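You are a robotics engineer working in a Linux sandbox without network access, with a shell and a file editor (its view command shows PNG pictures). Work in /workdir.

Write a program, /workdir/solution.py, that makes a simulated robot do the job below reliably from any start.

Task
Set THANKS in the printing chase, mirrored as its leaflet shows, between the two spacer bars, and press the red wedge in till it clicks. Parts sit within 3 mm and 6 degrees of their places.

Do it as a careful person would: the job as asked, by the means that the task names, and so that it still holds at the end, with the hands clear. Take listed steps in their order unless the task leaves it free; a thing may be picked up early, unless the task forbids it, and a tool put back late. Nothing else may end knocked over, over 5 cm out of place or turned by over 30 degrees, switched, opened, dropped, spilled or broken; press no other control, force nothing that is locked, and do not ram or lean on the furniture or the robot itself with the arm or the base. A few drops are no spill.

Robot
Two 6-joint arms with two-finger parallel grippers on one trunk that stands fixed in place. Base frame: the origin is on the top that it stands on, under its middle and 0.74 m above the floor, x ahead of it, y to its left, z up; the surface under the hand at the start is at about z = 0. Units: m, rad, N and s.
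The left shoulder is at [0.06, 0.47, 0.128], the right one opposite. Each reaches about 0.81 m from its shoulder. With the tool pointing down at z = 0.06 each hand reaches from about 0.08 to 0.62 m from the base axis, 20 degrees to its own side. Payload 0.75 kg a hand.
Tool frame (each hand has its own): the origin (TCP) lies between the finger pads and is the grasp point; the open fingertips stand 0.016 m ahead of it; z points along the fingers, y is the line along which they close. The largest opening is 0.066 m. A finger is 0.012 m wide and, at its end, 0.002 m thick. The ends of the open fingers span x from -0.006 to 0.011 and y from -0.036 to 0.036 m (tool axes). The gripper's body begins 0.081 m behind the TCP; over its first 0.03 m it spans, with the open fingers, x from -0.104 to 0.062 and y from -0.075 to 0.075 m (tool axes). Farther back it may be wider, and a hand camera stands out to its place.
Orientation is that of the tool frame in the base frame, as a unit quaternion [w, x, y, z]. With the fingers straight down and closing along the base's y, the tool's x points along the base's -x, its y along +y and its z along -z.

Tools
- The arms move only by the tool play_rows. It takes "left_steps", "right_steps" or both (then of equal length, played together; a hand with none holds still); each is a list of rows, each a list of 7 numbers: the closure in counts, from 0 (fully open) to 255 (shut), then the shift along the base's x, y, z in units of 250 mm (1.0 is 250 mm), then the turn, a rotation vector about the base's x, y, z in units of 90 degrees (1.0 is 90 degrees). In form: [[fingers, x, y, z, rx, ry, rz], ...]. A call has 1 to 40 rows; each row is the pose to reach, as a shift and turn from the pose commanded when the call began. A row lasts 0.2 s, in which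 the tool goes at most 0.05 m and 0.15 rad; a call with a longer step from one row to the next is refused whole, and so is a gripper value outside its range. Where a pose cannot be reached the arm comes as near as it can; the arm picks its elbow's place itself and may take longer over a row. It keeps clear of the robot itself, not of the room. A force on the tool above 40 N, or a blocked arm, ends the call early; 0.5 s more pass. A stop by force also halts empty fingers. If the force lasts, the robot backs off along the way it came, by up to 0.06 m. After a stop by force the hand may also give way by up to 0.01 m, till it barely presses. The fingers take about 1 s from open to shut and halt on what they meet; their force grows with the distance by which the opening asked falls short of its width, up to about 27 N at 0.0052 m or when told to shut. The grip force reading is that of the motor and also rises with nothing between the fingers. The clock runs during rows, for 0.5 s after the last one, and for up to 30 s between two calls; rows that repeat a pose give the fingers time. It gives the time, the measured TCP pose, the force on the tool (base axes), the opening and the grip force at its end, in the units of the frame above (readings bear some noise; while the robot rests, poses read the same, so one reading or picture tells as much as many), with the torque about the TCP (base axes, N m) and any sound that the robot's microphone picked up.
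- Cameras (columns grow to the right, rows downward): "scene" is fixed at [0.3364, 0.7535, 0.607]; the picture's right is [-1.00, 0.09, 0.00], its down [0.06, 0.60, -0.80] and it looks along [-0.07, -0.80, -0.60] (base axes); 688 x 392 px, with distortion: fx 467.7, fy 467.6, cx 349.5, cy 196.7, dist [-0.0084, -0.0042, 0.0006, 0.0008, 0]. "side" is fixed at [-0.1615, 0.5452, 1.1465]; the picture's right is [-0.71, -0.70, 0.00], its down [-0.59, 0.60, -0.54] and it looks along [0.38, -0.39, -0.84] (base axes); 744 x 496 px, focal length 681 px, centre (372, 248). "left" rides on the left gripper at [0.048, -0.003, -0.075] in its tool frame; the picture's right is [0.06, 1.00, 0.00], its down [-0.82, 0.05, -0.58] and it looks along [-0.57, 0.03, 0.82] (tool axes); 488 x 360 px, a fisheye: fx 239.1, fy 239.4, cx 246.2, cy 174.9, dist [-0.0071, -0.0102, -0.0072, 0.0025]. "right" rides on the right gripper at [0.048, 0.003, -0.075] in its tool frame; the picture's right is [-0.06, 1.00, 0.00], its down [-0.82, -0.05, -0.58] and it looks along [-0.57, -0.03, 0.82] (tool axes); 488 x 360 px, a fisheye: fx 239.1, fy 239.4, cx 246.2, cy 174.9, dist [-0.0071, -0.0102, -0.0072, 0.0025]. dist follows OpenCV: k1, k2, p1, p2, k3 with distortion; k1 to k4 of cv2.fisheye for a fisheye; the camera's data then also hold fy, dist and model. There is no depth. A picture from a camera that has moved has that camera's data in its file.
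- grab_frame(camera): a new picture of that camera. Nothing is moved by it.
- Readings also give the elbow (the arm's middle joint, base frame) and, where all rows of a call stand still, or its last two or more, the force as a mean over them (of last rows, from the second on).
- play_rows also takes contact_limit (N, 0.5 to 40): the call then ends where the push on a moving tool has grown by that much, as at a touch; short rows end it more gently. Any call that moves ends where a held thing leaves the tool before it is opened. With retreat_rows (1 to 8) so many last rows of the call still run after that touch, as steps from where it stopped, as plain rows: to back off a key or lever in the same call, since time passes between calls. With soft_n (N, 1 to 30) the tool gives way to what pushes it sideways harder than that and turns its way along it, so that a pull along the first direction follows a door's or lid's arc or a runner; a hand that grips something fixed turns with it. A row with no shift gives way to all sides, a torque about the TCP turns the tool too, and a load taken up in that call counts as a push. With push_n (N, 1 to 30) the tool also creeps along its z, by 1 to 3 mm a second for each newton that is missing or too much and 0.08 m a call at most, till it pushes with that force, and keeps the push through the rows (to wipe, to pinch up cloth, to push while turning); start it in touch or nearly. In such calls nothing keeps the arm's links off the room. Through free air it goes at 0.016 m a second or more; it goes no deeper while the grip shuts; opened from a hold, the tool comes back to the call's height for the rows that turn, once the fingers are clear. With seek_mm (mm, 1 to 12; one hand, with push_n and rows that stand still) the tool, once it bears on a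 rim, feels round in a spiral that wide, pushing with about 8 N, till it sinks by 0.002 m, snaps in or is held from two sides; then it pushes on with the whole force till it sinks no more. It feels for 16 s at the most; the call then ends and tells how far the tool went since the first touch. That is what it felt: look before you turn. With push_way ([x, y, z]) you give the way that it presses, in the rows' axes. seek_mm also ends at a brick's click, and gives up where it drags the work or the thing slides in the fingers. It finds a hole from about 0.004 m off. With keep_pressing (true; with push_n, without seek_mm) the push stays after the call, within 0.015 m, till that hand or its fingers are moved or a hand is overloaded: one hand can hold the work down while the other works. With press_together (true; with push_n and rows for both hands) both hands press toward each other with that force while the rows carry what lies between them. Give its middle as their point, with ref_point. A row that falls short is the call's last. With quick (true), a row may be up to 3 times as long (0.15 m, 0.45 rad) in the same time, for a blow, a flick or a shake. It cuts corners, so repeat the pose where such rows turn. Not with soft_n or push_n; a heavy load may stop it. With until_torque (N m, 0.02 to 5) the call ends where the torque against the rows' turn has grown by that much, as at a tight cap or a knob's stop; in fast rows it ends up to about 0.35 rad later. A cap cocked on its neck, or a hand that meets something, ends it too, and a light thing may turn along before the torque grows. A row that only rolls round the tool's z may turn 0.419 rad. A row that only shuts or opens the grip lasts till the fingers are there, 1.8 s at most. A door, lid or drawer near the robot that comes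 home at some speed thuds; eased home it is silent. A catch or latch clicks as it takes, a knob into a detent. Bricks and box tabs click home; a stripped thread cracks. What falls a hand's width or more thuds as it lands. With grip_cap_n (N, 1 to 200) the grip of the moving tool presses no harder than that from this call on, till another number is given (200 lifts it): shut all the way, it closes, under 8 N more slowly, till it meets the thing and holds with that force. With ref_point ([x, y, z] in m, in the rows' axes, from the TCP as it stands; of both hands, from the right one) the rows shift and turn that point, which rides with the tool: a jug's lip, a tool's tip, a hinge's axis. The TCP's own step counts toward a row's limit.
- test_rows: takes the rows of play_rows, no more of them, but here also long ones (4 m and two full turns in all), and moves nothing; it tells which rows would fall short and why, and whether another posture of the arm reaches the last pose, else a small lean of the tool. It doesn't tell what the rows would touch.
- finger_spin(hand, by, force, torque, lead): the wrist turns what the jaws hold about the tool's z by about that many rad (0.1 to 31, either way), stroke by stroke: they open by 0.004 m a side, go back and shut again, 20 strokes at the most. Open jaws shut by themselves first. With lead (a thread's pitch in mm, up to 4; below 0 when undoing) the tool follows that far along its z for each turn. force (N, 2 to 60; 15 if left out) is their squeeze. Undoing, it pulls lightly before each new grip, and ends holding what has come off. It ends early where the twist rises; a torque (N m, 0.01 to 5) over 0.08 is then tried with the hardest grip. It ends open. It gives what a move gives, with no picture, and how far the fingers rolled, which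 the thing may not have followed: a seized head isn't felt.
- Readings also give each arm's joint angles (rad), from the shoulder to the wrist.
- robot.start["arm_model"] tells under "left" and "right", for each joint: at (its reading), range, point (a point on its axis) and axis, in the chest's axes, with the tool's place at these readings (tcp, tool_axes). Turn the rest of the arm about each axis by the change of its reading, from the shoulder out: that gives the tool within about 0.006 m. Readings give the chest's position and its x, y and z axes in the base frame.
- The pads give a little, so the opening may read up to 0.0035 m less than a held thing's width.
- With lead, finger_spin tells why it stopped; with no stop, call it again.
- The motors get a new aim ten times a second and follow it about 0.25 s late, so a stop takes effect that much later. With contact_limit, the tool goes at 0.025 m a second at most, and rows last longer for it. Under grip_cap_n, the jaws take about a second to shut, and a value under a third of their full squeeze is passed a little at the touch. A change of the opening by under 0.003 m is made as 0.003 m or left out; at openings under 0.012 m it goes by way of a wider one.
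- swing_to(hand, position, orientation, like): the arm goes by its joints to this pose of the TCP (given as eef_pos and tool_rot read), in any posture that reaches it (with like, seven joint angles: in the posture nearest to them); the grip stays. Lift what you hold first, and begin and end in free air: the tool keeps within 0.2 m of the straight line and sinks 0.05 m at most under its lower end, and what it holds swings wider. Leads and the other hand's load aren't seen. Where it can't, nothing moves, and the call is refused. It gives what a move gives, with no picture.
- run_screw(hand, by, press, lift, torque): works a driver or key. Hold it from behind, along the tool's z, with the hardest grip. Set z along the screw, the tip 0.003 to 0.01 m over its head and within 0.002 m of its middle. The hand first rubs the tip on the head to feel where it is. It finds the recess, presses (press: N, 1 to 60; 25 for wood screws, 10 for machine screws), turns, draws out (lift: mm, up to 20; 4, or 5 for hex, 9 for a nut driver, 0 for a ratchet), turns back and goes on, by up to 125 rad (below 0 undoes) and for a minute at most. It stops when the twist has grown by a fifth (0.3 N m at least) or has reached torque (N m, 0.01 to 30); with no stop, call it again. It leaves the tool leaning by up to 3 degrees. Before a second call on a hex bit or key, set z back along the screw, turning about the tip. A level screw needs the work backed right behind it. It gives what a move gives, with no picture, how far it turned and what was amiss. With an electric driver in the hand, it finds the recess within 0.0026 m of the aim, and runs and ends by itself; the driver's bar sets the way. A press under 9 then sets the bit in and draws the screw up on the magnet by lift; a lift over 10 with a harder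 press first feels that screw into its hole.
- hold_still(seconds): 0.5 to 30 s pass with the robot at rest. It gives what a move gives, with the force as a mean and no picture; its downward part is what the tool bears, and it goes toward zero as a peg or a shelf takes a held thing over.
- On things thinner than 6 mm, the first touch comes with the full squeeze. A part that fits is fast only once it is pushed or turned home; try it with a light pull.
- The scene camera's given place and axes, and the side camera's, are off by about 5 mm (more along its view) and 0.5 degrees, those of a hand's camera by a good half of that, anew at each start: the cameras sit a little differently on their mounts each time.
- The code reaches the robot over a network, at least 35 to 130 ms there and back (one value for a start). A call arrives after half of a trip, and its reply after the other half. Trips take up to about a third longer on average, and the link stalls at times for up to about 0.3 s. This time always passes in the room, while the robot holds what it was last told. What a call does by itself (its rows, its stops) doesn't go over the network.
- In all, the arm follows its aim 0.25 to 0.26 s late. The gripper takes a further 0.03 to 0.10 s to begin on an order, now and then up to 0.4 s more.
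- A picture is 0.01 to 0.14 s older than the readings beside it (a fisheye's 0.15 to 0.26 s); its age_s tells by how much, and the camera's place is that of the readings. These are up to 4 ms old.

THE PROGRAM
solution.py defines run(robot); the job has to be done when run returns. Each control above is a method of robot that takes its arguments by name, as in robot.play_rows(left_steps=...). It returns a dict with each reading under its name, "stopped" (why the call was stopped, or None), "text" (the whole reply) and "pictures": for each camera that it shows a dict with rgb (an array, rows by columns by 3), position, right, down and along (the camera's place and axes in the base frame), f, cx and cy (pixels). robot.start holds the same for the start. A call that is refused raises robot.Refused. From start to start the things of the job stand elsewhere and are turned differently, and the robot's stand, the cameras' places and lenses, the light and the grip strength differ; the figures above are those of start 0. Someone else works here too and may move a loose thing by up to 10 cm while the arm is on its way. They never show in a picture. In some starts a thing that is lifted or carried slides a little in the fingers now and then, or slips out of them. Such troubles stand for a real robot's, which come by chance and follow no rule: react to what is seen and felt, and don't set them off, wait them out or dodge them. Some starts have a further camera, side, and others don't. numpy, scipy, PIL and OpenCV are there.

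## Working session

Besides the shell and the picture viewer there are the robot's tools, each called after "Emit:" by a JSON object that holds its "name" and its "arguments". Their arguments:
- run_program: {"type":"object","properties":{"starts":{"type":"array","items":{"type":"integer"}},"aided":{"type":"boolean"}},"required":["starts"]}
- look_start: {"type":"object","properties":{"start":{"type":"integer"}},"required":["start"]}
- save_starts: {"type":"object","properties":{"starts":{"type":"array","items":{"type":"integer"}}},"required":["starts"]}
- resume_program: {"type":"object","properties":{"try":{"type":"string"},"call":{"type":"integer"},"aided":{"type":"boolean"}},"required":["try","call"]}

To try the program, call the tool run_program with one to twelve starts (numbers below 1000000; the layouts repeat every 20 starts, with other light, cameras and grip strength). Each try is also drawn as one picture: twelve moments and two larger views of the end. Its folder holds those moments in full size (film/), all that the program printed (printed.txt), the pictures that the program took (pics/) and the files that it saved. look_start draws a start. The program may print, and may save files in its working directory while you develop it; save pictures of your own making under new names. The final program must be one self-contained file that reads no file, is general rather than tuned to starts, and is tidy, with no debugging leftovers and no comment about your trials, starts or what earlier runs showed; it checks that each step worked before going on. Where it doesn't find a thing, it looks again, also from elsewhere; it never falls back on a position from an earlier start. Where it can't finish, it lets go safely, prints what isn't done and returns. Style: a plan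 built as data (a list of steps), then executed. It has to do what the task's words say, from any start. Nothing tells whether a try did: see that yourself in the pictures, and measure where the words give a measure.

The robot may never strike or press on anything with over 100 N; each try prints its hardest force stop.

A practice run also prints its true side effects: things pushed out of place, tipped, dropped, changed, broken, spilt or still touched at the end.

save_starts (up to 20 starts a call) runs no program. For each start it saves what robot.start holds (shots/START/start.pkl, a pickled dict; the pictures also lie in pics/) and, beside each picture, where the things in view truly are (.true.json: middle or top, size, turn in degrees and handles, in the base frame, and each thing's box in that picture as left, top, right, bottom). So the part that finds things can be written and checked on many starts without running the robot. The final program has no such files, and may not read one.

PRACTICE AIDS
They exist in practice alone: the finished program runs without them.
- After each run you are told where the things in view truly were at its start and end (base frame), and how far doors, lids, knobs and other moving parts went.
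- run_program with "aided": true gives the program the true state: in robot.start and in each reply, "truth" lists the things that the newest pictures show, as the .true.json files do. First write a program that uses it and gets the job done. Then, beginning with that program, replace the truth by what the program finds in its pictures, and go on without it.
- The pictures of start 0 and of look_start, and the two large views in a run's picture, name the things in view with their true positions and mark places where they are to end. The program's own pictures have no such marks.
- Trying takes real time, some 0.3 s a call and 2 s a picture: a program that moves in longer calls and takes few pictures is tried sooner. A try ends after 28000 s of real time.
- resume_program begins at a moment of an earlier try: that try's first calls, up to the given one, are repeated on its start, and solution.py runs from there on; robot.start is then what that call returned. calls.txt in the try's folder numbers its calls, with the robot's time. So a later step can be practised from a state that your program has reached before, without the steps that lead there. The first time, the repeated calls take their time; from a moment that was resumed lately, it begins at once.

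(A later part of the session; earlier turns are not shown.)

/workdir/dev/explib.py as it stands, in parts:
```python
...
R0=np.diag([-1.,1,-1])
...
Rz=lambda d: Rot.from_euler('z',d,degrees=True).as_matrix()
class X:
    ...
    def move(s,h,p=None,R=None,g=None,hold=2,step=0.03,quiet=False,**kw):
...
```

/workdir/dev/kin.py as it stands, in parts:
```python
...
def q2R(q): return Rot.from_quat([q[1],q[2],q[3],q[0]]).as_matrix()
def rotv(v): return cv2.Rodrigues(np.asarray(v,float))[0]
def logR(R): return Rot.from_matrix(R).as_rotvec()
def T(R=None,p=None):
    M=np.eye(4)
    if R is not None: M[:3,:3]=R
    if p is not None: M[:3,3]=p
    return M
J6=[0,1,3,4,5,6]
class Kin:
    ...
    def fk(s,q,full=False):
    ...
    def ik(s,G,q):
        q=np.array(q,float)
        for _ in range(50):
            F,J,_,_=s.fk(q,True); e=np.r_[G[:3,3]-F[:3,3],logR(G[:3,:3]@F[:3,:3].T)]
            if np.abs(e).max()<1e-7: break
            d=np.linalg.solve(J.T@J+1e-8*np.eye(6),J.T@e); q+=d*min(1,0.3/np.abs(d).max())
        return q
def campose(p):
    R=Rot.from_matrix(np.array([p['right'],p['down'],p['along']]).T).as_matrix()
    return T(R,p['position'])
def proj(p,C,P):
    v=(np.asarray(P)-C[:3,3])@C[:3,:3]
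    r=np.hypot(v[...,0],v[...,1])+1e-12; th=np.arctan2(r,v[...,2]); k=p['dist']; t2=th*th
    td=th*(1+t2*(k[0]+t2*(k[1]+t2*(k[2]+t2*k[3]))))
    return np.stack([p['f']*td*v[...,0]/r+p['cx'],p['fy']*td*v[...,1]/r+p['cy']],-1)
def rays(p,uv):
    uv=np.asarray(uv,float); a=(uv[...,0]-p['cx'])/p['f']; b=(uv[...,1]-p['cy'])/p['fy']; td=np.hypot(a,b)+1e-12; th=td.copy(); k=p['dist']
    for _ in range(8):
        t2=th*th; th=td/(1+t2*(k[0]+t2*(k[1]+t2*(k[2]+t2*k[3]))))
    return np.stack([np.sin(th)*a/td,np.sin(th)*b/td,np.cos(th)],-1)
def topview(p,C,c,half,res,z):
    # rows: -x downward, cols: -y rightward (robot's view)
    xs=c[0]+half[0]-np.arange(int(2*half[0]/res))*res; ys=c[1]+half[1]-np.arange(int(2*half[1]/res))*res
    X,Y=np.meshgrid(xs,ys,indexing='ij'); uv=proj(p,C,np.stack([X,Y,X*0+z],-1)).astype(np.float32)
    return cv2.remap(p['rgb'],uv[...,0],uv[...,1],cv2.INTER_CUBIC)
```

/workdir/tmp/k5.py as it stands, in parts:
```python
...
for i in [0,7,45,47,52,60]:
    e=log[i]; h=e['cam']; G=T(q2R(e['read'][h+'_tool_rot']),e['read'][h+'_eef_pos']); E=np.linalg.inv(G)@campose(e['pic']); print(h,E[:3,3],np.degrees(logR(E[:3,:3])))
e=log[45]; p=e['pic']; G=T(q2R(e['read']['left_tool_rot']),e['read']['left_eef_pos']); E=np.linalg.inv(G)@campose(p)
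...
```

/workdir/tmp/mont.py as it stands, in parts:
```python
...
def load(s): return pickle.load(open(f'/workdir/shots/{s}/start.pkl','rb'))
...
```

```bash
cd /workdir; cat > dev/vis.py <<'E'
from kin import *
TABLE=(150,170,165)
COL=dict(bed=((205,205,205),(110,110,110)),frame=((85,98,112),(25,28,32)),wood=((215,175,120),(110,80,40)),ink=((95,70,80),(45,30,35)),bar=((175,110,75),(80,40,20)),red=((195,55,55),(120,20,20)))
def box(x0,x1,y0,y1,z0,z1,col): return ((x0+x1)/2,(y0+y1)/2,(z0+z1)/2,(x1-x0)/2,(y1-y0)/2,(z1-z0)/2,0.,col)
class Shape:
    def __init__(s,boxes,gap=2.5,counts=None):
        a=np.array([b[:7] for b in boxes],float); s.c=a[:,:3]*1e-3; s.h=a[:,3:6]*1e-3
        s.R=np.array([rotv([0,0,y]) for y in a[:,6]]); s.col=np.array([COL[b[7]] for b in boxes],float)
        P=[];D=[];s.counts=[];k=0
        for c,h,R in zip(s.c,s.h,s.R):
            for i in range(3):
                n=int(2*h[i]*1e3/gap+0.3) if counts is None else counts[k]; k+=1; s.counts.append(n)
                for a_,b_ in ((1,1),(1,-1),(-1,1),(-1,-1)):
                    q=np.zeros((n,3)); q[:,i]=(np.arange(n)+.5)/max(n,1)*2-1; q[:,(i+1)%3]=a_; q[:,(i+2)%3]=b_
                    P.append((q*h)@R.T+c); D.append(np.tile(R[:,i],(n,1)))
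        s.P=np.vstack(P); s.D=np.vstack(D)
def cast(bodies,o,d):
    depth=np.full(len(d),9.); col=np.full((len(d),3),np.nan)
    for sh,G in bodies:
        rad=np.linalg.norm(np.abs(sh.c)+np.linalg.norm(sh.h,axis=1)[:,None]*0+sh.h,axis=1).max()*1.2
        v=G[:3,3]-o; near=np.nonzero(v@v-(d@v)**2<rad**2)[0]
        if not len(near): continue
        for c,h,R,cl in zip(sh.c,sh.h,sh.R,sh.col):
            A=G[:3,:3]@R; oo=(o-G[:3,3]-G[:3,:3]@c)@A; dd=d[near]@A; dd[np.abs(dd)<1e-9]=1e-9
            m=-oo/dd; e=h/np.abs(dd); t0=m-e; t=t0.max(1); hit=(t<(m+e).min(1))&(t>0)&(t<depth[near])
            up=np.abs(A[2]).argmax(); i=near[hit]; depth[i]=t[hit]; col[i]=np.where((t0[hit].argmax(1)==up)[:,None],cl[0],cl[1])
    return depth,col
def finger_mask(p,E,w,grow=3):
    m=np.zeros(p['rgb'].shape[:2],np.uint8)
    out=np.array([(-60,7,-70),(-29,6,-52),(-2.1,0,17),(6.6,0,18),(6.8,3,18),(19,22,-30),(23,22,-38),(25,32,-40),(25,90,-40),(0,90,-75)])*1e-3
    pts=np.vstack([a+(b-a)*np.linspace(0,1,8)[:,None] for a,b in zip(out,np.roll(out,-1,0))])
    for sg in (-1,1):
        uv=proj(p,E,(pts+[0,w/2,0])*[1,sg,1]); cv2.fillPoly(m,[np.round(uv).astype(np.int32)],1)
    v,u=np.indices(m.shape); m[np.hypot(u-p['cx'],v-p['cy'])>252]=1
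    m[[0,-1]]=1; m[:,[0,-1]]=1
    return cv2.dilate(m,np.ones((2*grow+1,)*2,np.uint8))>0
def prep(p): return cv2.GaussianBlur(p['rgb'].astype(np.float32),(0,0),0.6)
def search(img,mask,uv,n,d,reach):
    t=np.arange(-reach-1,reach+1.1,1.0); tan=n[:,::-1]*[1,-1]; prof=0
    base=uv[:,None]+t[None,:,None]*n[:,None]
    for k in (-1.2,0,1.2):
        q=(base+k*tan[:,None]).astype(np.float32); prof=prof+cv2.remap(img,q[...,0],q[...,1],cv2.INTER_LINEAR,borderMode=cv2.BORDER_REPLICATE)/3
    f=(prof*d[:,None]).sum(2); g=np.diff(f,axis=1); tm=(t[1:]+t[:-1])/2
    q=base.astype(np.float32); bad=cv2.remap(mask.astype(np.uint8),q[...,0],q[...,1],cv2.INTER_NEAREST,borderValue=1)>0
    pk=(g[:,1:-1]>=g[:,:-2])&(g[:,1:-1]>g[:,2:])&~bad[:,1:-2]&~bad[:,2:-1]
    sc=np.where(pk,g[:,1:-1],0)*np.exp(-0.5*(tm[1:-1]/(0.8*reach))**2); j=sc.argmax(1)+1; i=np.arange(len(uv))
    a,b,c=g[i,j-1],g[i,j],g[i,j+1]; off=tm[j]+np.clip(0.5*(a-c)/np.minimum(a-2*b+c,-1e-6),-.5,.5)
    return off,np.where(sc.max(1)>0,b,0)
def match(p,img,mask,C,sh,G,bodies,reach):
    P=sh.P@G[:3,:3].T+G[:3,3]; uv=proj(p,C,P); H,W=mask.shape
    iu=np.clip(np.round(uv).astype(int),0,[W-1,H-1]); idx=np.nonzero(~mask[iu[:,1],iu[:,0]])[0]
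    if not len(idx): return None
    P=P[idx]; uv=uv[idx]; tn=proj(p,C,P+1e-4*sh.D[idx]@G[:3,:3].T)-uv; ln=np.linalg.norm(tn,axis=1)+1e-12; n=tn[:,::-1]*[1,-1]/ln[:,None]
    q=uv[:,None]+np.array([-2.5,-.15,.15,2.5])[None,:,None]*n[:,None]
    dep,col=cast(bodies,C[:3,3],rays(p,q.reshape(-1,2))@C[:3,:3].T); dep=dep.reshape(-1,4); col=col.reshape(-1,4,3)
    dist=np.linalg.norm(P-C[:3,3],axis=1)
    vis=(np.abs(dep[:,1:3]-dist[:,None]).min(1)<0.001)
    with np.errstate(all='ignore'):
        lum=np.nan_to_num(np.fmax(col[:,1].mean(1),col[:,2].mean(1)))
    grey=np.nan_to_num(np.fmax(col[:,1,0]-col[:,1,2],col[:,2,0]-col[:,2,2]))<20
    ground=np.where(grey[:,None],np.array(TABLE,float),lum[:,None]*np.ones(3))
    col=np.where(np.isnan(col),ground[:,None],col); st=np.linalg.norm(np.diff(col,axis=1),axis=2)
    ok=vis&(st[:,1]>40)&(st[:,1]>=0.99*np.maximum(st[:,0],st[:,2]))&(ln>0.03)
    if not ok.any(): return None
    d=(col[ok,2]-col[ok,1])/st[ok,1][:,None]
    off,g=search(img,mask,uv[ok],n[ok],d,reach)
    return dict(idx=idx[ok],uv=uv[ok]+off[:,None]*n[ok],n=n[ok],g=g,w=np.clip(g/12,0,1)*(g>3),off=off)
def nudge(G,x,c):
    R=rotv(x[3:]); return T(R,c-R@c+x[:3])@G
def fitcam(p,img,mask,C,targets,bodies,reaches=(12,8,5,3,3),sig=(0.02,0.1)):
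    C0=C.copy(); x=np.zeros(6); W0=1/np.repeat(sig,3)
    for reach in reaches:
        C=nudge(C0,x,C0[:3,3]); ms=[(match(p,img,mask,C,sh,G,bodies,reach),sh,G) for sh,G in targets]; ms=[m for m in ms if m[0]]
        P=np.vstack([sh.P[m['idx']]@G[:3,:3].T+G[:3,3] for m,sh,G in ms]); uv,n,w=(np.concatenate([m[0][k] for m in ms]) for k in('uv','n','w'))
        f=lambda x:((proj(p,nudge(C0,x,C0[:3,3]),P)-uv)*n).sum(1)
        for it in range(4):
            r=f(x); J=np.array([(f(x+1e-6*e)-r)/1e-6 for e in np.eye(6)]).T; s=max(0.5,reach/3/(1+it)); ww=w/(1+(r/s)**2)
            Hs=J.T@(J*ww[:,None])+np.diag(W0**2); x=x-np.linalg.solve(Hs,J.T@(ww*r)+W0**2*x)
    r=f(x); return nudge(C0,x,C0[:3,3]),ms,r,w,np.linalg.inv(Hs)
def draw(p,C,ms,sc=2):
    im=cv2.resize(p['rgb'][:,:,::-1],None,fx=sc,fy=sc,interpolation=cv2.INTER_CUBIC)
    for m,sh,G in ms:
        uv=proj(p,C,sh.P[m['idx']]@G[:3,:3].T+G[:3,3]); r=((uv-m['uv'])*m['n']).sum(1)
        for u,rr,w in zip(uv,r,m['w']): cv2.circle(im,tuple(np.round((u+.5)*sc-.5).astype(int).tolist()),1,(0,255,0) if abs(rr)<0.7 and w>0 else (0,0,255),-1)
    return im
def chase_boxes(v):
    zb,zt,xo0,xo1,yo,xi0,xi1,yi,xn,yn=v
    return [box(-66.5,66.5,-107.5,107.5,0,zb,'bed'),box(xi1,xo1,-yo,yo,zb,zt,'frame'),box(xo0,xi1,yi,yo,zb,zt,'frame'),box(xo0,xi1,-yo,-yi,zb,zt,'frame'),
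            box(xo0,xi0,yn,yi,zb,zt,'frame'),box(xo0,xi0,-yi,-yn,zb,zt,'frame'),box(xo0,xn,-yn,yn,zb,zt,'frame')]
def toolpose(e,h=None):
    h=h or e['cam']; return T(q2R(e['read'][h+'_tool_rot']),e['read'][h+'_eef_pos'])
def coarse_chase(p,C,mask,sh,c):
    # template search in a top view
    res=0.002; best=None
    g=dict(p); g['rgb']=np.dstack([p['rgb'].astype(np.float32).mean(2),(~mask).astype(np.float32),np.zeros(mask.shape,np.float32)])
    for z in (0.005,0.02,0.035):
        tv=topview(g,C,c,(0.11,0.15),res,z); val=tv[...,1]>0.9; I=np.where(val,tv[...,0]-tv[...,0][val].mean(),0).astype(np.float32)
        for yaw in (-6,-3,0,3,6):
            X,Y=np.meshgrid(0.07-np.arange(71)*res,0.11-np.arange(111)*res,indexing='ij'); q=np.stack([X,Y,X*0],-1)@rotv([0,0,np.radians(yaw)])
            fr=np.zeros(X.shape,bool)
            for cc,hh in zip(sh.c[1:],sh.h[1:]): fr|=(np.abs(q[...,:2]-cc[:2])<=hh[:2]).all(-1)
            pl=(np.abs(q[...,:2])<=sh.h[0,:2]).all(-1); tp=np.where(fr,-1.,np.where(pl,1.,0.3)).astype(np.float32)
            s=cv2.matchTemplate(I,tp,cv2.TM_CCORR); k=np.unravel_index(s.argmax(),s.shape)
            if best is None or s.max()>best[0]: best=(s.max(),z,yaw,np.array([c[0]+0.11-0.07-k[0]*res,c[1]+0.15-0.11-k[1]*res]))
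            best=best
    _,z,yaw,xy=best
    return T(rotv([0,0,np.radians(yaw)]),[*xy,z-0.02])
E
cat > tmp/k6.py <<'E'
import sys,time; sys.path.insert(0,'dev')
from vis import *
v=[10,20,-59.5,59.5,101,-33,45,87,-45,31]
sh=Shape(chase_boxes(v),gap=3)
out=[];ims=[]
for run,cy in (('004_start10',-0.04),('004_start5',0.01)):
    log=pickle.load(open(f'runs/{run}/log.pkl','rb')); G=T(None,[0.34,cy,0]); prevD=None
    for i,e in enumerate(log):
        if e['name']!='cal' and i%52>24 and False: continue
        p=e['pic']; h=e['cam']; C=campose(p); E=np.linalg.inv(toolpose(e))@C
        mask=finger_mask(p,E,e['read'][h+'_width'],5); img=prep(p); t0=time.time(); best=None
        cands=[C]
        Gc=coarse_chase(p,C,mask,sh,(0.34,cy)); cands.append(G@np.linalg.inv(Gc)@C)
        if prevD is not None: cands.append(prevD@C)
        for Ci in cands:
            try: res=fitcam(p,img,mask,Ci,[(sh,G)],[(sh,G)],(16,10,5,3,3))
            except Exception as ex: continue
            sc=((np.abs(res[2])<0.7)&(res[3]>0)).sum()
            if best is None or sc>best[0]: best=(sc,res)
        if best is None: continue
        C1,ms,r,w,cov=best[1]; q=best[0]/len(r)
        if q>0.6: prevD=C1@np.linalg.inv(C)
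        out.append(dict(run=run,i=i,C=C1,q=q,n=len(r),cov=cov))
        if run=='004_start10' and i in (0,2,7,13,15,22,52,60,66): ims.append(draw(p,C1,ms,1.4))
        if e['name']=='cal' and run=='004_start10': print(i,len(r),round(q,2),((C1[:3,3]-C[:3,3])*1e3).round(1),np.degrees(logR(C1[:3,:3]@C[:3,:3].T)).round(1))
pickle.dump(out,open('tmp/cam1.pkl','wb'))
cv2.imwrite('tmp/a.png',np.vstack([np.hstack(ims[i:i+3]) for i in range(0,9,3)]))
E
time python3 tmp/k6.py
```

```text
0 467 0.62 [ 8.6  0.6 -3.2] [ 2.4 -0.8  3.7]
1 369 0.63 [ 6.2 -0.3 -4.8] [ 2.7 -1.6  3.4]
2 296 0.53 [ 5.7  0.1 -5.6] [ 2.5 -1.9  3.5]
3 264 0.61 [ 6.1  6.6 -8.6] [-0.  -2.   2.8]
4 410 0.7 [12.2  5.2 -9.1] [ 1.2 -0.   3. ]
5 425 0.52 [23.3  2.5 14.4] [-2.6  5.7  0.9]
6 291 0.63 [ 2.6 15.  -4.4] [-0.7 -1.4  3.4]
7 235 0.58 [ 6.8  6.1 -6.4] [2.9 0.3 3.9]
8 188 0.69 [ 5.3 20.9 -4.8] [-4.7 -0.2  3.2]
9 103 0.06 [ 13.9 -23.2 -15.1] [-1.4 -0.1 -2.8]
10 453 0.68 [ 7.   0.7 -3. ] [ 2.6 -1.3  3.6]
11 372 0.69 [-2.  -3.4 -6.2] [ 2.5 -4.   3.3]
12 599 0.72 [ 1.5 -2.8 -4.1] [ 2.1 -1.3  3.4]
13 489 0.57 [ 1.7 -3.4 -3.5] [ 2.3 -1.1  3.4]
14 556 0.63 [ 2.1 -3.6 -3.5] [ 2.5 -1.1  3. ]
15 552 0.67 [ 1.  -3.  -2.5] [ 2.7 -0.7  3.2]
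16 373 0.66 [ 4.4 -1.7  2.9] [3.3 0.1 2.7]
17 430 0.7 [ 2.1 -2.2  2.3] [ 3.3 -0.4  2.9]
18 471 0.54 [-6.2  3.9 -7. ] [ 0.1 -2.5  3.6]
19 368 0.73 [-4.6  5.9 -6.1] [ 1.1 -1.7  3.6]
20 526 0.66 [ 1.1 -3.5 -2.4] [ 2.5 -1.5  3.2]
21 369 0.63 [ 6.7  1.4 -4.1] [ 2.3 -1.5  3.2]
22 360 0.36 [-109.9  -42.3   71.4] [2.6 7.5 1.5]
52 500 0.7 [-5.  -6.1  6.5] [-1.6 -1.3  2.6]
53 425 0.67 [-3.  -3.2  6.9] [-2.5 -0.8  2.9]
54 392 0.67 [-3.2 -3.9  6. ] [-2.4 -0.8  3. ]
55 447 0.57 [-3.6 -5.6  4.7] [-1.8 -1.2  3.3]
56 470 0.76 [-4.  -7.4  5.4] [-1.7 -1.2  3.1]
57 397 0.71 [-7.9 -2.3  4.3] [-2.1 -2.   3.1]
58 412 0.72 [-0.1  5.   2.6] [-3.5 -0.3  2.4]
59 389 0.57 [-1.5  4.7  2.3] [-3.4 -0.5  3. ]
60 272 0.62 [-4.   2.8  3.6] [-2.9 -1.6  3.3]
61 213 0.77 [ -1.5 -14.3   4.1] [ 3.  -0.4  3.1]
62 504 0.72 [-5.4 -7.   5.3] [-1.5 -1.6  2.9]
63 444 0.7 [-6.8 -8.4  4.7] [-1.7 -2.9  3.1]
64 598 0.69 [ 1.8 -9.9  6.6] [-0.8 -1.2  3. ]
65 428 0.56 [ 4.6 -6.9  6.6] [-1.1 -0.4  3.1]
66 534 0.59 [ 4.6 -8.   6.1] [-1.  -0.3  3.3]
67 646 0.71 [ 4.9 -8.   6.6] [-1.3 -0.   3.3]
68 497 0.67 [ 4.3 -8.9  8.8] [-1.5  0.4  3.2]
69 471 0.71 [ 5.6 -8.4  6.3] [-1.2  0.3  3.6]
70 495 0.7 [ 5.7 -5.2  6. ] [-1.3 -0.6  3. ]
71 411 0.63 [3.5 0.9 8.6] [-2.1 -1.2  2.9]
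72 432 0.69 [ 0.1 -7.5  7.9] [-1.4 -1.9  3. ]
73 536 0.65 [-3.7 -3.7  5.3] [-2.2 -1.4  3. ]
74 334 0.65 [-3.3 -5.9  5. ] [-2.  -1.1  3.3]
real	0m23.612s
user	0m23.394s
sys	0m0.348s
```

View /workdir/tmp/a.png

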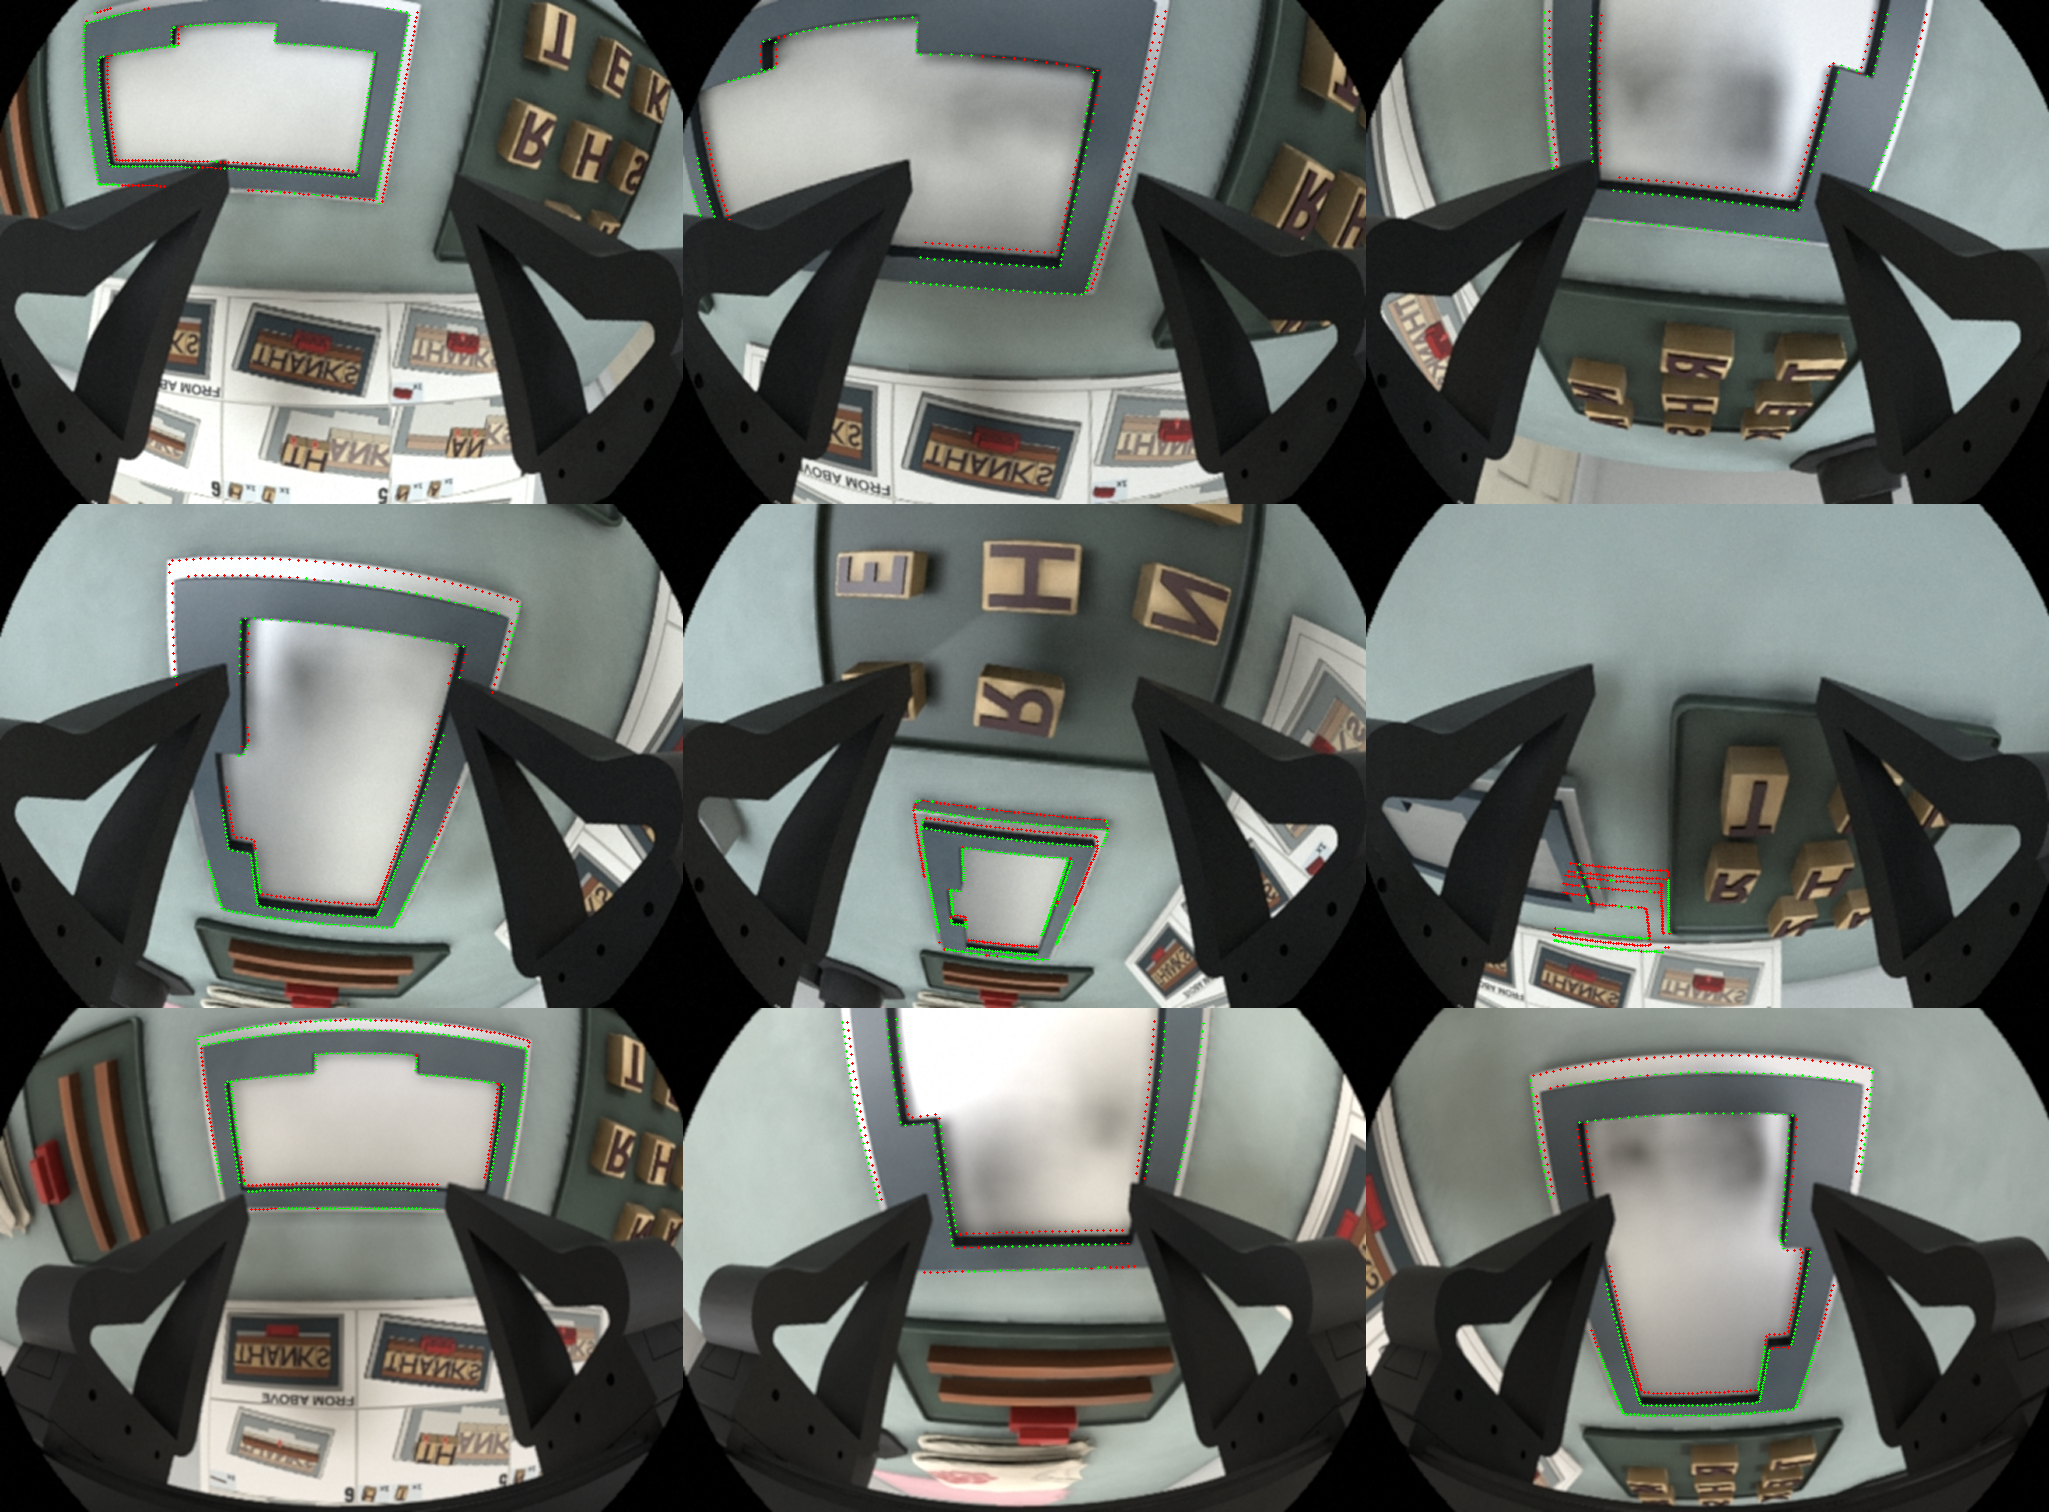

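```bash
cd /workdir; cat > tmp/k7.py <<'E'
import sys,time; sys.path.insert(0,'dev')
from vis import *
v=np.array([12,20,-59.5,59.5,101,-33,45,87,-45,31.]); 
def mk(v,counts=None):
    b=chase_boxes(v[:10]); b[0]=box(-v[10],v[10],-107.5,107.5,0,v[0],'bed'); return Shape(b,gap=3,counts=counts)
v=np.r_[v,66.5]
out=pickle.load(open('tmp/cam1.pkl','rb'))
logs={r:pickle.load(open(f'runs/{r}/log.pkl','rb')) for r in ('004_start10','004_start5')}
Gs={'004_start10':T(None,[0.34,-0.04,0]),'004_start5':T(None,[0.34,0.01,0])}
for o in out:
    e=logs[o['run']][o['i']]; p=e['pic']; E=np.linalg.inv(toolpose(e))@campose(p)
    o['mask']=finger_mask(p,E,e['read'][e['cam']+'_width'],5); o['img']=prep(p); o['p']=p; o['name']=e['name']
for it in range(7):
    sh=mk(v); dP=[(mk(v+0.1*e,sh.counts).P-sh.P)/0.1 for e in np.eye(len(v))]
    H=np.eye(len(v))*1e-3; b=np.zeros(len(v)); qs=[];rr=[]
    for o in out:
        if it<6 and (o['name']!='cal' or o['q']<0.5): continue
        G=Gs[o['run']]; p=o['p']
        try: C,ms,r,w,cov=fitcam(p,o['img'],o['mask'],o['C'],[(sh,G)],[(sh,G)],(5,4,3))
        except Exception: continue
        o['C']=C; o['q']=((np.abs(r)<0.7)&(w>0)).mean(); o['cov']=cov; m=ms[0][0]; P=sh.P[m['idx']]+G[:3,3]; qs.append(o['q']); rr.append(np.median(np.abs(r)))
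        f=lambda C,P:((proj(p,C,P)-m['uv'])*m['n']).sum(1)
        Jc=np.array([(f(nudge(C,1e-6*e,C[:3,3]),P)-r)/1e-6 for e in np.eye(6)]).T; Js=np.array([(f(C,P+d[m['idx']]*.01)-r)/.01 for d in dP]).T
        ww=w/(1+(r/(1.0 if it<3 else .5))**2); Jr=Js-Jc@np.linalg.solve(Jc.T@(Jc*ww[:,None]),Jc.T@(Js*ww[:,None]))
        H+=Jr.T@(Jr*ww[:,None]); b+=Jr.T@(ww*r)
    if it<6: v=v-np.linalg.solve(H,b)
    print(v.round(2),np.mean(qs).round(3),np.mean(rr).round(3))
pickle.dump([{k:o[k] for k in('run','i','C','q','cov')} for o in out],open('tmp/cam2.pkl','wb'))
E
time python3 tmp/k7.py
```

```text
[ 12.92  20.33 -58.49  59.03 100.04 -32.29  45.34  86.27 -44.51  30.82  66.05] 0.787 0.335
[ 13.58  20.96 -58.42  59.01  99.96 -32.24  45.34  86.2  -44.49  30.8   66.06] 0.92 0.187
[ 13.85  21.23 -58.41  59.01  99.95 -32.24  45.35  86.19 -44.49  30.8   66.06] 0.923 0.181
[ 14.06  21.37 -58.43  59.05 100.   -32.24  45.37  86.2  -44.51  30.8   66.07] 0.923 0.179
[ 14.16  21.45 -58.44  59.06 100.01 -32.24  45.37  86.21 -44.51  30.8   66.08] 0.923 0.177
[ 14.21  21.5  -58.44  59.07 100.01 -32.24  45.37  86.21 -44.52  30.8   66.08] 0.922 0.176
[ 14.21  21.5  -58.44  59.07 100.01 -32.24  45.37  86.21 -44.52  30.8   66.08] 0.942 0.176
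real	0m12.923s
user	0m12.538s
sys	0m0.584s
```

```bash
cd /workdir; cat > tmp/k8.py <<'E'
import sys,time; sys.path.insert(0,'dev')
from vis import *
from scipy.optimize import least_squares
out=pickle.load(open('tmp/cam2.pkl','rb'))
for run,s in (('004_start10',10),('004_start5',5)):
  log=pickle.load(open(f'runs/{run}/log.pkl','rb')); st=pickle.load(open(f'shots/{s}/start.pkl','rb'))
  for h in ('left','right'):
    K=Kin(st,h); D=[]
    E=np.linalg.inv(T(q2R(st[h+'_tool_rot']),st[h+'_eef_pos']))@campose(st['pictures'][h])
    for o in out:
        e=log[o['i']]
        if o['run']!=run or e['cam']!=h or o['q']<0.8: continue
        C=campose(e['pic']); q=K.ik(C@np.linalg.inv(E),np.array(e['read'][h+'_joint angles'])[J6])
        Ct=o['C'].copy(); Ct[2,3]-=0.0015
        D.append((o['i'],q,Ct,np.linalg.cholesky(np.linalg.inv(o['cov']*0.5+np.diag([1e-4]*3+[5e-4]*3)**2)).T,C,e['name']))
    def torque(q):
        G,J,P,A=K.fk(q,True); ms=[((P[1]+P[2])/2,0.8,1),((P[2]+P[4])/2,0.7,3),(P[4]+0.08*G[:3,2],0.9,5)]
        return np.array([sum(m*9.81*np.cross(c-P[j],[0,0,-1])@A[j] for c,m,k in ms if k>=j) for j in range(6)])
    TQ=[torque(d[1]) for d in D]
    def err(x,mode):
        r=[]
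        for d,tq in zip(D,TQ):
            q=d[1]+x[:6]+(x[12:18]*tq if mode>0 else 0)
            C=K.fk(q)@T(rotv(x[9:12]),x[6:9])@E
            if mode>1: C=T(rotv(x[21:24]),x[18:21])@C
            r.append(np.r_[d[2][:3,3]-C[:3,3],logR(d[2][:3,:3]@C[:3,:3].T)])
        return np.array(r)
    pr=np.r_[[.05]*6,[.003]*3,[.005]*3,[.02]*6,[.003]*3,[.005]*3]
    for mode in (0,1,2):
        f=lambda x:np.r_[np.concatenate([d[3]@e for d,e in zip(D,err(x,mode))]),x/pr]
        sol=least_squares(f,np.zeros(24),loss='soft_l1',x_scale=pr); e=err(sol.x,mode)
        print(run,h,mode,'rms',(np.sqrt((e**2).mean(0))*[1e3,1e3,1e3,57.3,57.3,57.3]).round(2),'off',np.degrees(sol.x[:6]).round(1),'he',(sol.x[6:9]*1e3).round(1),np.degrees(sol.x[9:12]).round(1),'c',(sol.x[12:18]*1e3).round(1))
    if run=='004_start10' and h=='left':
        for d,ee in zip(D,e): print(d[0],d[5],(ee*[1e3,1e3,1e3,57.3,57.3,57.3]).round(1))
E
time python3 tmp/k8.py
```

```text
004_start10 left 0 rms [0.47 0.9  0.76 0.23 0.19 0.07] off [ 0.1  1.5 -1.2 -2.   1.5  3.8] he [-5.1  1.3 -3.3] [-0.4  0.1 -0. ] c [0. 0. 0. 0. 0. 0.]
004_start10 left 1 rms [0.48 0.85 0.52 0.21 0.18 0.07] off [ 0.   1.6  2.3 -1.9  2.   3.8] he [-5.1  1.4 -0.1] [-0.3  0.  -0. ] c [ -0.   -0.4 -19.4  61.2 -10.5   0. ]
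004_start10 left 2 rms [0.55 0.63 0.44 0.21 0.19 0.07] off [ 0.3 -0.5  3.4 -1.8  2.1  4.3] he [-5.4  1.5  0.1] [-0.3  0.  -0. ] c [ -0.    1.1 -19.7  17.7  -3.7   0. ]
0 cal [-0.6  0.1  0.7 -0.  -0.2 -0. ]
1 cal [-1.2 -0.2  0.2  0.1 -0.3 -0. ]
2 cal [-1.   0.1  0.4 -0.1 -0.3 -0. ]
3 cal [-1.   1.4 -0.6 -0.7 -0.5 -0.2]
4 cal [-1.3  1.9 -2.3 -0.4 -0.3 -0.2]
6 cal [-0.7 -2.8  0.2  0.5 -0.3 -0.1]
7 cal [ 0.2  0.  -0.1 -0.1  0.   0.1]
8 cal [ 0.1 -1.3  0.5  0.7  0.   0. ]
10 cal [-1.1  1.   0.4 -0.1 -0.4  0. ]
11 cal [ 0.1  0.6 -0.6 -0.4 -0.2 -0.1]
12 cal [-0.9 -0.4 -0.2  0.1 -0.2  0. ]
13 cal [ 0.2 -0.1 -0.   0.   0.  -0. ]
14 cal [ 0.1 -0.1 -0.3 -0.1 -0.2 -0.1]
15 cal [-0.1  0.4 -0.   0.1 -0.1  0. ]
18 cal [-0.1  0.1 -0.4 -0.   0.1 -0. ]
19 cal [-0.1 -1.1  0.5  0.4 -0.  -0.2]
20 cal [-0.5 -0.2 -0.5  0.1 -0.1 -0.1]
21 cal [-1.4  0.4 -0.8 -0.1 -0.3  0. ]
23 small [ 0.3  0.1  0.2 -0.   0.1  0. ]
24 small [ 0.2  0.   0.2 -0.   0.1  0. ]
25 small [ 0.1 -0.1 -0.   0.   0.1  0.1]
26 small [ 0.3  0.1 -0.   0.   0.1  0.1]
27 small [-0.1 -0.1  0.  -0.   0.1  0.1]
28 small [ 0.1  0.1  0.  -0.   0.1  0. ]
29 small [-0.  -0.   0.   0.   0.1  0. ]
30 small [ 0.2  0.1 -0.   0.   0.1  0. ]
31 small [ 0.4 -0.2 -0.2  0.1  0.1  0. ]
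32 small [ 0.5 -0.2 -0.   0.   0.1  0.1]
33 small [ 0.5  0.   0.  -0.   0.1  0.1]
34 small [ 0.4  0.1 -0.1 -0.   0.1  0. ]
35 small [ 0.4  0.1 -0.1 -0.   0.1  0.1]
36 small [ 0.4  0.1 -0.1 -0.1  0.1  0.1]
37 small [ 0.3  0.1  0.1 -0.   0.1  0.1]
38 small [ 0.5  0.1  0.1 -0.   0.1  0.1]
39 small [ 0.2  0.3 -0.  -0.1  0.1  0.1]
40 small [ 0.4  0.2 -0.4 -0.   0.1  0.1]
41 small [ 0.5  0.2 -0.2 -0.1  0.1  0.1]
42 small [ 0.1  0.4  0.1 -0.1  0.1  0.1]
43 small [ 0.3  0.2  0.  -0.1  0.1  0.1]
44 small [ 0.2  0.1  0.2 -0.1  0.1  0.1]
45 small [ 0.2  0.3 -0.1 -0.1  0.1  0.1]
46 fing [ 0.3  0.3 -0.1 -0.1  0.2  0. ]
47 fing [ 0.3  0.  -0.1 -0.   0.2  0. ]
48 fing [ 0.6  0.   0.  -0.   0.2  0. ]
49 fing [ 0.4  0.2 -0.1 -0.1  0.3  0. ]
50 fing [ 0.7  0.3  0.  -0.1  0.2 -0. ]
51 fing [ 0.5  0.3 -0.1 -0.   0.2 -0. ]
004_start10 right 0 rms [0.83 0.74 0.63 0.15 0.25 0.05] off [ 0.   0.8 -1.2 -1.5  2.1 -2.7] he [ 3.2 -0.3 -7. ] [-0.1 -0.3 -0. ] c [0. 0. 0. 0. 0. 0.]
004_start10 right 1 rms [0.74 0.67 0.56 0.13 0.24 0.05] off [ 0.   1.   0.7 -1.5  2.1 -2.7] he [ 3.5 -0.3 -7.6] [-0.1 -0.3 -0. ] c [ -0.   -0.2  -9.9 -34.   16.7  -0.1]
004_start10 right 2 rms [0.66 0.38 0.46 0.12 0.2  0.04] off [ 0.2 -1.6  2.  -1.6  2.3 -2.3] he [ 3.7 -0.1 -3.8] [ 0.  -0.4 -0. ] c [ -0.    1.8 -11.5   3.8   8.7  -0.1]
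004_start5 left 0 rms [0.7  0.41 1.33 0.1  0.27 0.06] off [-0.3 -0.3  0.8  1.5 -1.4  0.7] he [ 1.   0.5 -2.5] [ 0.  -0.2 -0. ] c [0. 0. 0. 0. 0. 0.]
004_start5 left 1 rms [0.68 0.42 1.32 0.11 0.26 0.06] off [-0.3 -1.4  1.7  1.5 -0.8  0.7] he [1.  0.5 1.6] [ 0.1 -0.2 -0. ] c [ 0.   1.9 -6.7 27.1  0.5 -0. ]
004_start5 left 2 rms [0.7  0.35 1.28 0.1  0.26 0.05] off [-0.4 -0.9  1.7  1.6 -0.8  0.5] he [ 1.1  0.5 -0.3] [ 0.1 -0.2 -0. ] c [-0.   1.3 -8.3 36.1  2.1 -0. ]
004_start5 right 0 rms [0.81 0.59 1.16 0.09 0.27 0.05] off [ 0.9 -0.2  0.4 -1.5 -0.8  2.9] he [-1.   1.9 -3.6] [ 0.1 -0.2  0. ] c [0. 0. 0. 0. 0. 0.]
004_start5 right 1 rms [0.79 0.64 1.09 0.09 0.26 0.04] off [ 0.9 -1.   2.1 -1.5 -0.3  2.9] he [-0.9  1.9 -0.6] [ 0.1 -0.2  0. ] c [ -0.    1.3 -10.3  15.7  -0.2  -0. ]
004_start5 right 2 rms [0.85 0.46 1.23 0.09 0.28 0.04] off [ 0.8 -1.1  1.4 -1.7 -0.2  2.6] he [-1.   1.9  0.6] [ 0.2 -0.1  0. ] c [-0.   0.9 -8.8  5.8  4.2 -0. ]
real	0m46.396s
user	0m46.456s
sys	0m0.108s
```

```bash
cd /workdir; cat > dev/e3.py <<'E'
def run(robot):
    x=X(robot); h='right'; K=Kin(robot.start,h); L=[]
    x.cmd[h]=(x.cmd[h][0],R0)
    def rec(n,r): L.append((n,x.cmd[h],{k:v for k,v in r.items() if k.startswith(h) or k=='time_s'}))
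    rec('start',robot.start)
    rec('m',x.move(h,[0.34,-0.1,0.08],Rz(90)@R0,quiet=True))
    for i in range(4): rec('still',robot.hold_still(seconds=0.5))
    rec('still',robot.hold_still(seconds=5))
    for i in range(8): rec('noop',x.move(h,quiet=True,hold=1))
    q=K.ik(T(x.cmd[h][1],x.cmd[h][0]),np.array(x.last[h+'_joint angles'])[J6])
    for j in range(6):
        for d in [4]*6+[-4]*12+[4]*6:
            q[j]+=d*1e-3; G=K.fk(q); rec('j%d'%j,x.move(h,G[:3,3],G[:3,:3],quiet=True,hold=1))
    rng=np.random.default_rng(0)
    for i in range(60):
        p=[rng.uniform(.2,.38),rng.uniform(-.3,-.02),rng.uniform(.07,.14)]
        rec('rand',x.move(h,p,Rz(rng.uniform(-100,100))@R0,quiet=True,hold=1))
    pickle.dump(L,open('log.pkl','wb'))
E
cat dev/explib.py dev/kin.py dev/e3.py > solution.py
```

```text
(no output)
```

Emit:
{"name": "run_program", "arguments": {"starts": [10]}}

```text
start 10: the program ran to its end; ended at 282 s after 218 calls; force stops 5, the hardest at 47 N; side effects: none; picture: runs/005_start10/film.png
truly, at the start (base frame, m): letter s block middle [0.336, 0.276, 0.016], turned -91.0 degrees; letter k block middle [0.265, 0.275, 0.016], turned -86.0 degrees; letter n block middle [0.407, 0.216, 0.016], turned -91.0 degrees; letter a block middle [0.407, 0.277, 0.016], turned -87.0 degrees; letter h block middle [0.336, 0.215, 0.016], turned -86.0 degrees; letter t block middle [0.266, 0.153, 0.016], turned -87.0 degrees; spacer bar middle [0.356, -0.232, 0.012], turned -3.0 degrees; spacer bar middle [0.354, -0.278, 0.012], turned -3.0 degrees; locking wedge middle [0.351, -0.326, 0.021], turned -3.0 degrees; letter r block middle [0.337, 0.154, 0.016], turned -93.0 degrees; printing chase middle [0.34, -0.04, 0.01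], turned -90.0 degrees; letter e block middle [0.265, 0.214, 0.016], turned -93.0 degrees; type tray middle [0.336, 0.215, 0.006], turned -89.0 degrees; spacer tray middle [0.353, -0.28, 0.006], turned -93.0 degrees; type leaflet middle [0.594, 0.026, 0.133], turned -87.0 degrees; truffle tray middle [0.607, -0.156, 0.566], turned -90.0 degrees
truly, at the end (base frame, m): letter s block middle [0.336, 0.276, 0.016], turned -91.0 degrees; letter k block middle [0.265, 0.275, 0.016], turned -86.0 degrees; letter n block middle [0.407, 0.216, 0.016], turned -91.0 degrees; letter a block middle [0.407, 0.277, 0.016], turned -87.0 degrees; letter h block middle [0.336, 0.215, 0.016], turned -86.0 degrees; letter t block middle [0.266, 0.153, 0.016], turned -87.0 degrees; spacer bar middle [0.381, -0.162, 0.012], turned -6.0 degrees; spacer bar middle [0.377, -0.21, 0.012], turned -4.0 degrees; locking wedge middle [0.372, -0.256, 0.021], turned -5.0 degrees; folded cream t-shirt middle [0.316, -0.546, 0.031], turned -77.0 degrees; folded cream t-shirt middle [0.326, -0.534, 0.01], turned -83.0 degrees; letter r block middle [0.337, 0.154, 0.016], turned -93.0 degrees; letter e block middle [0.265, 0.214, 0.016], turned -93.0 degrees; type tray middle [0.336, 0.215, 0.006], turned -89.0 degrees; printing chase middle [0.346, -0.022, 0.01], turned -96.0 degrees; type leaflet middle [0.594, 0.026, 0.133], turned -87.0 degrees
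```

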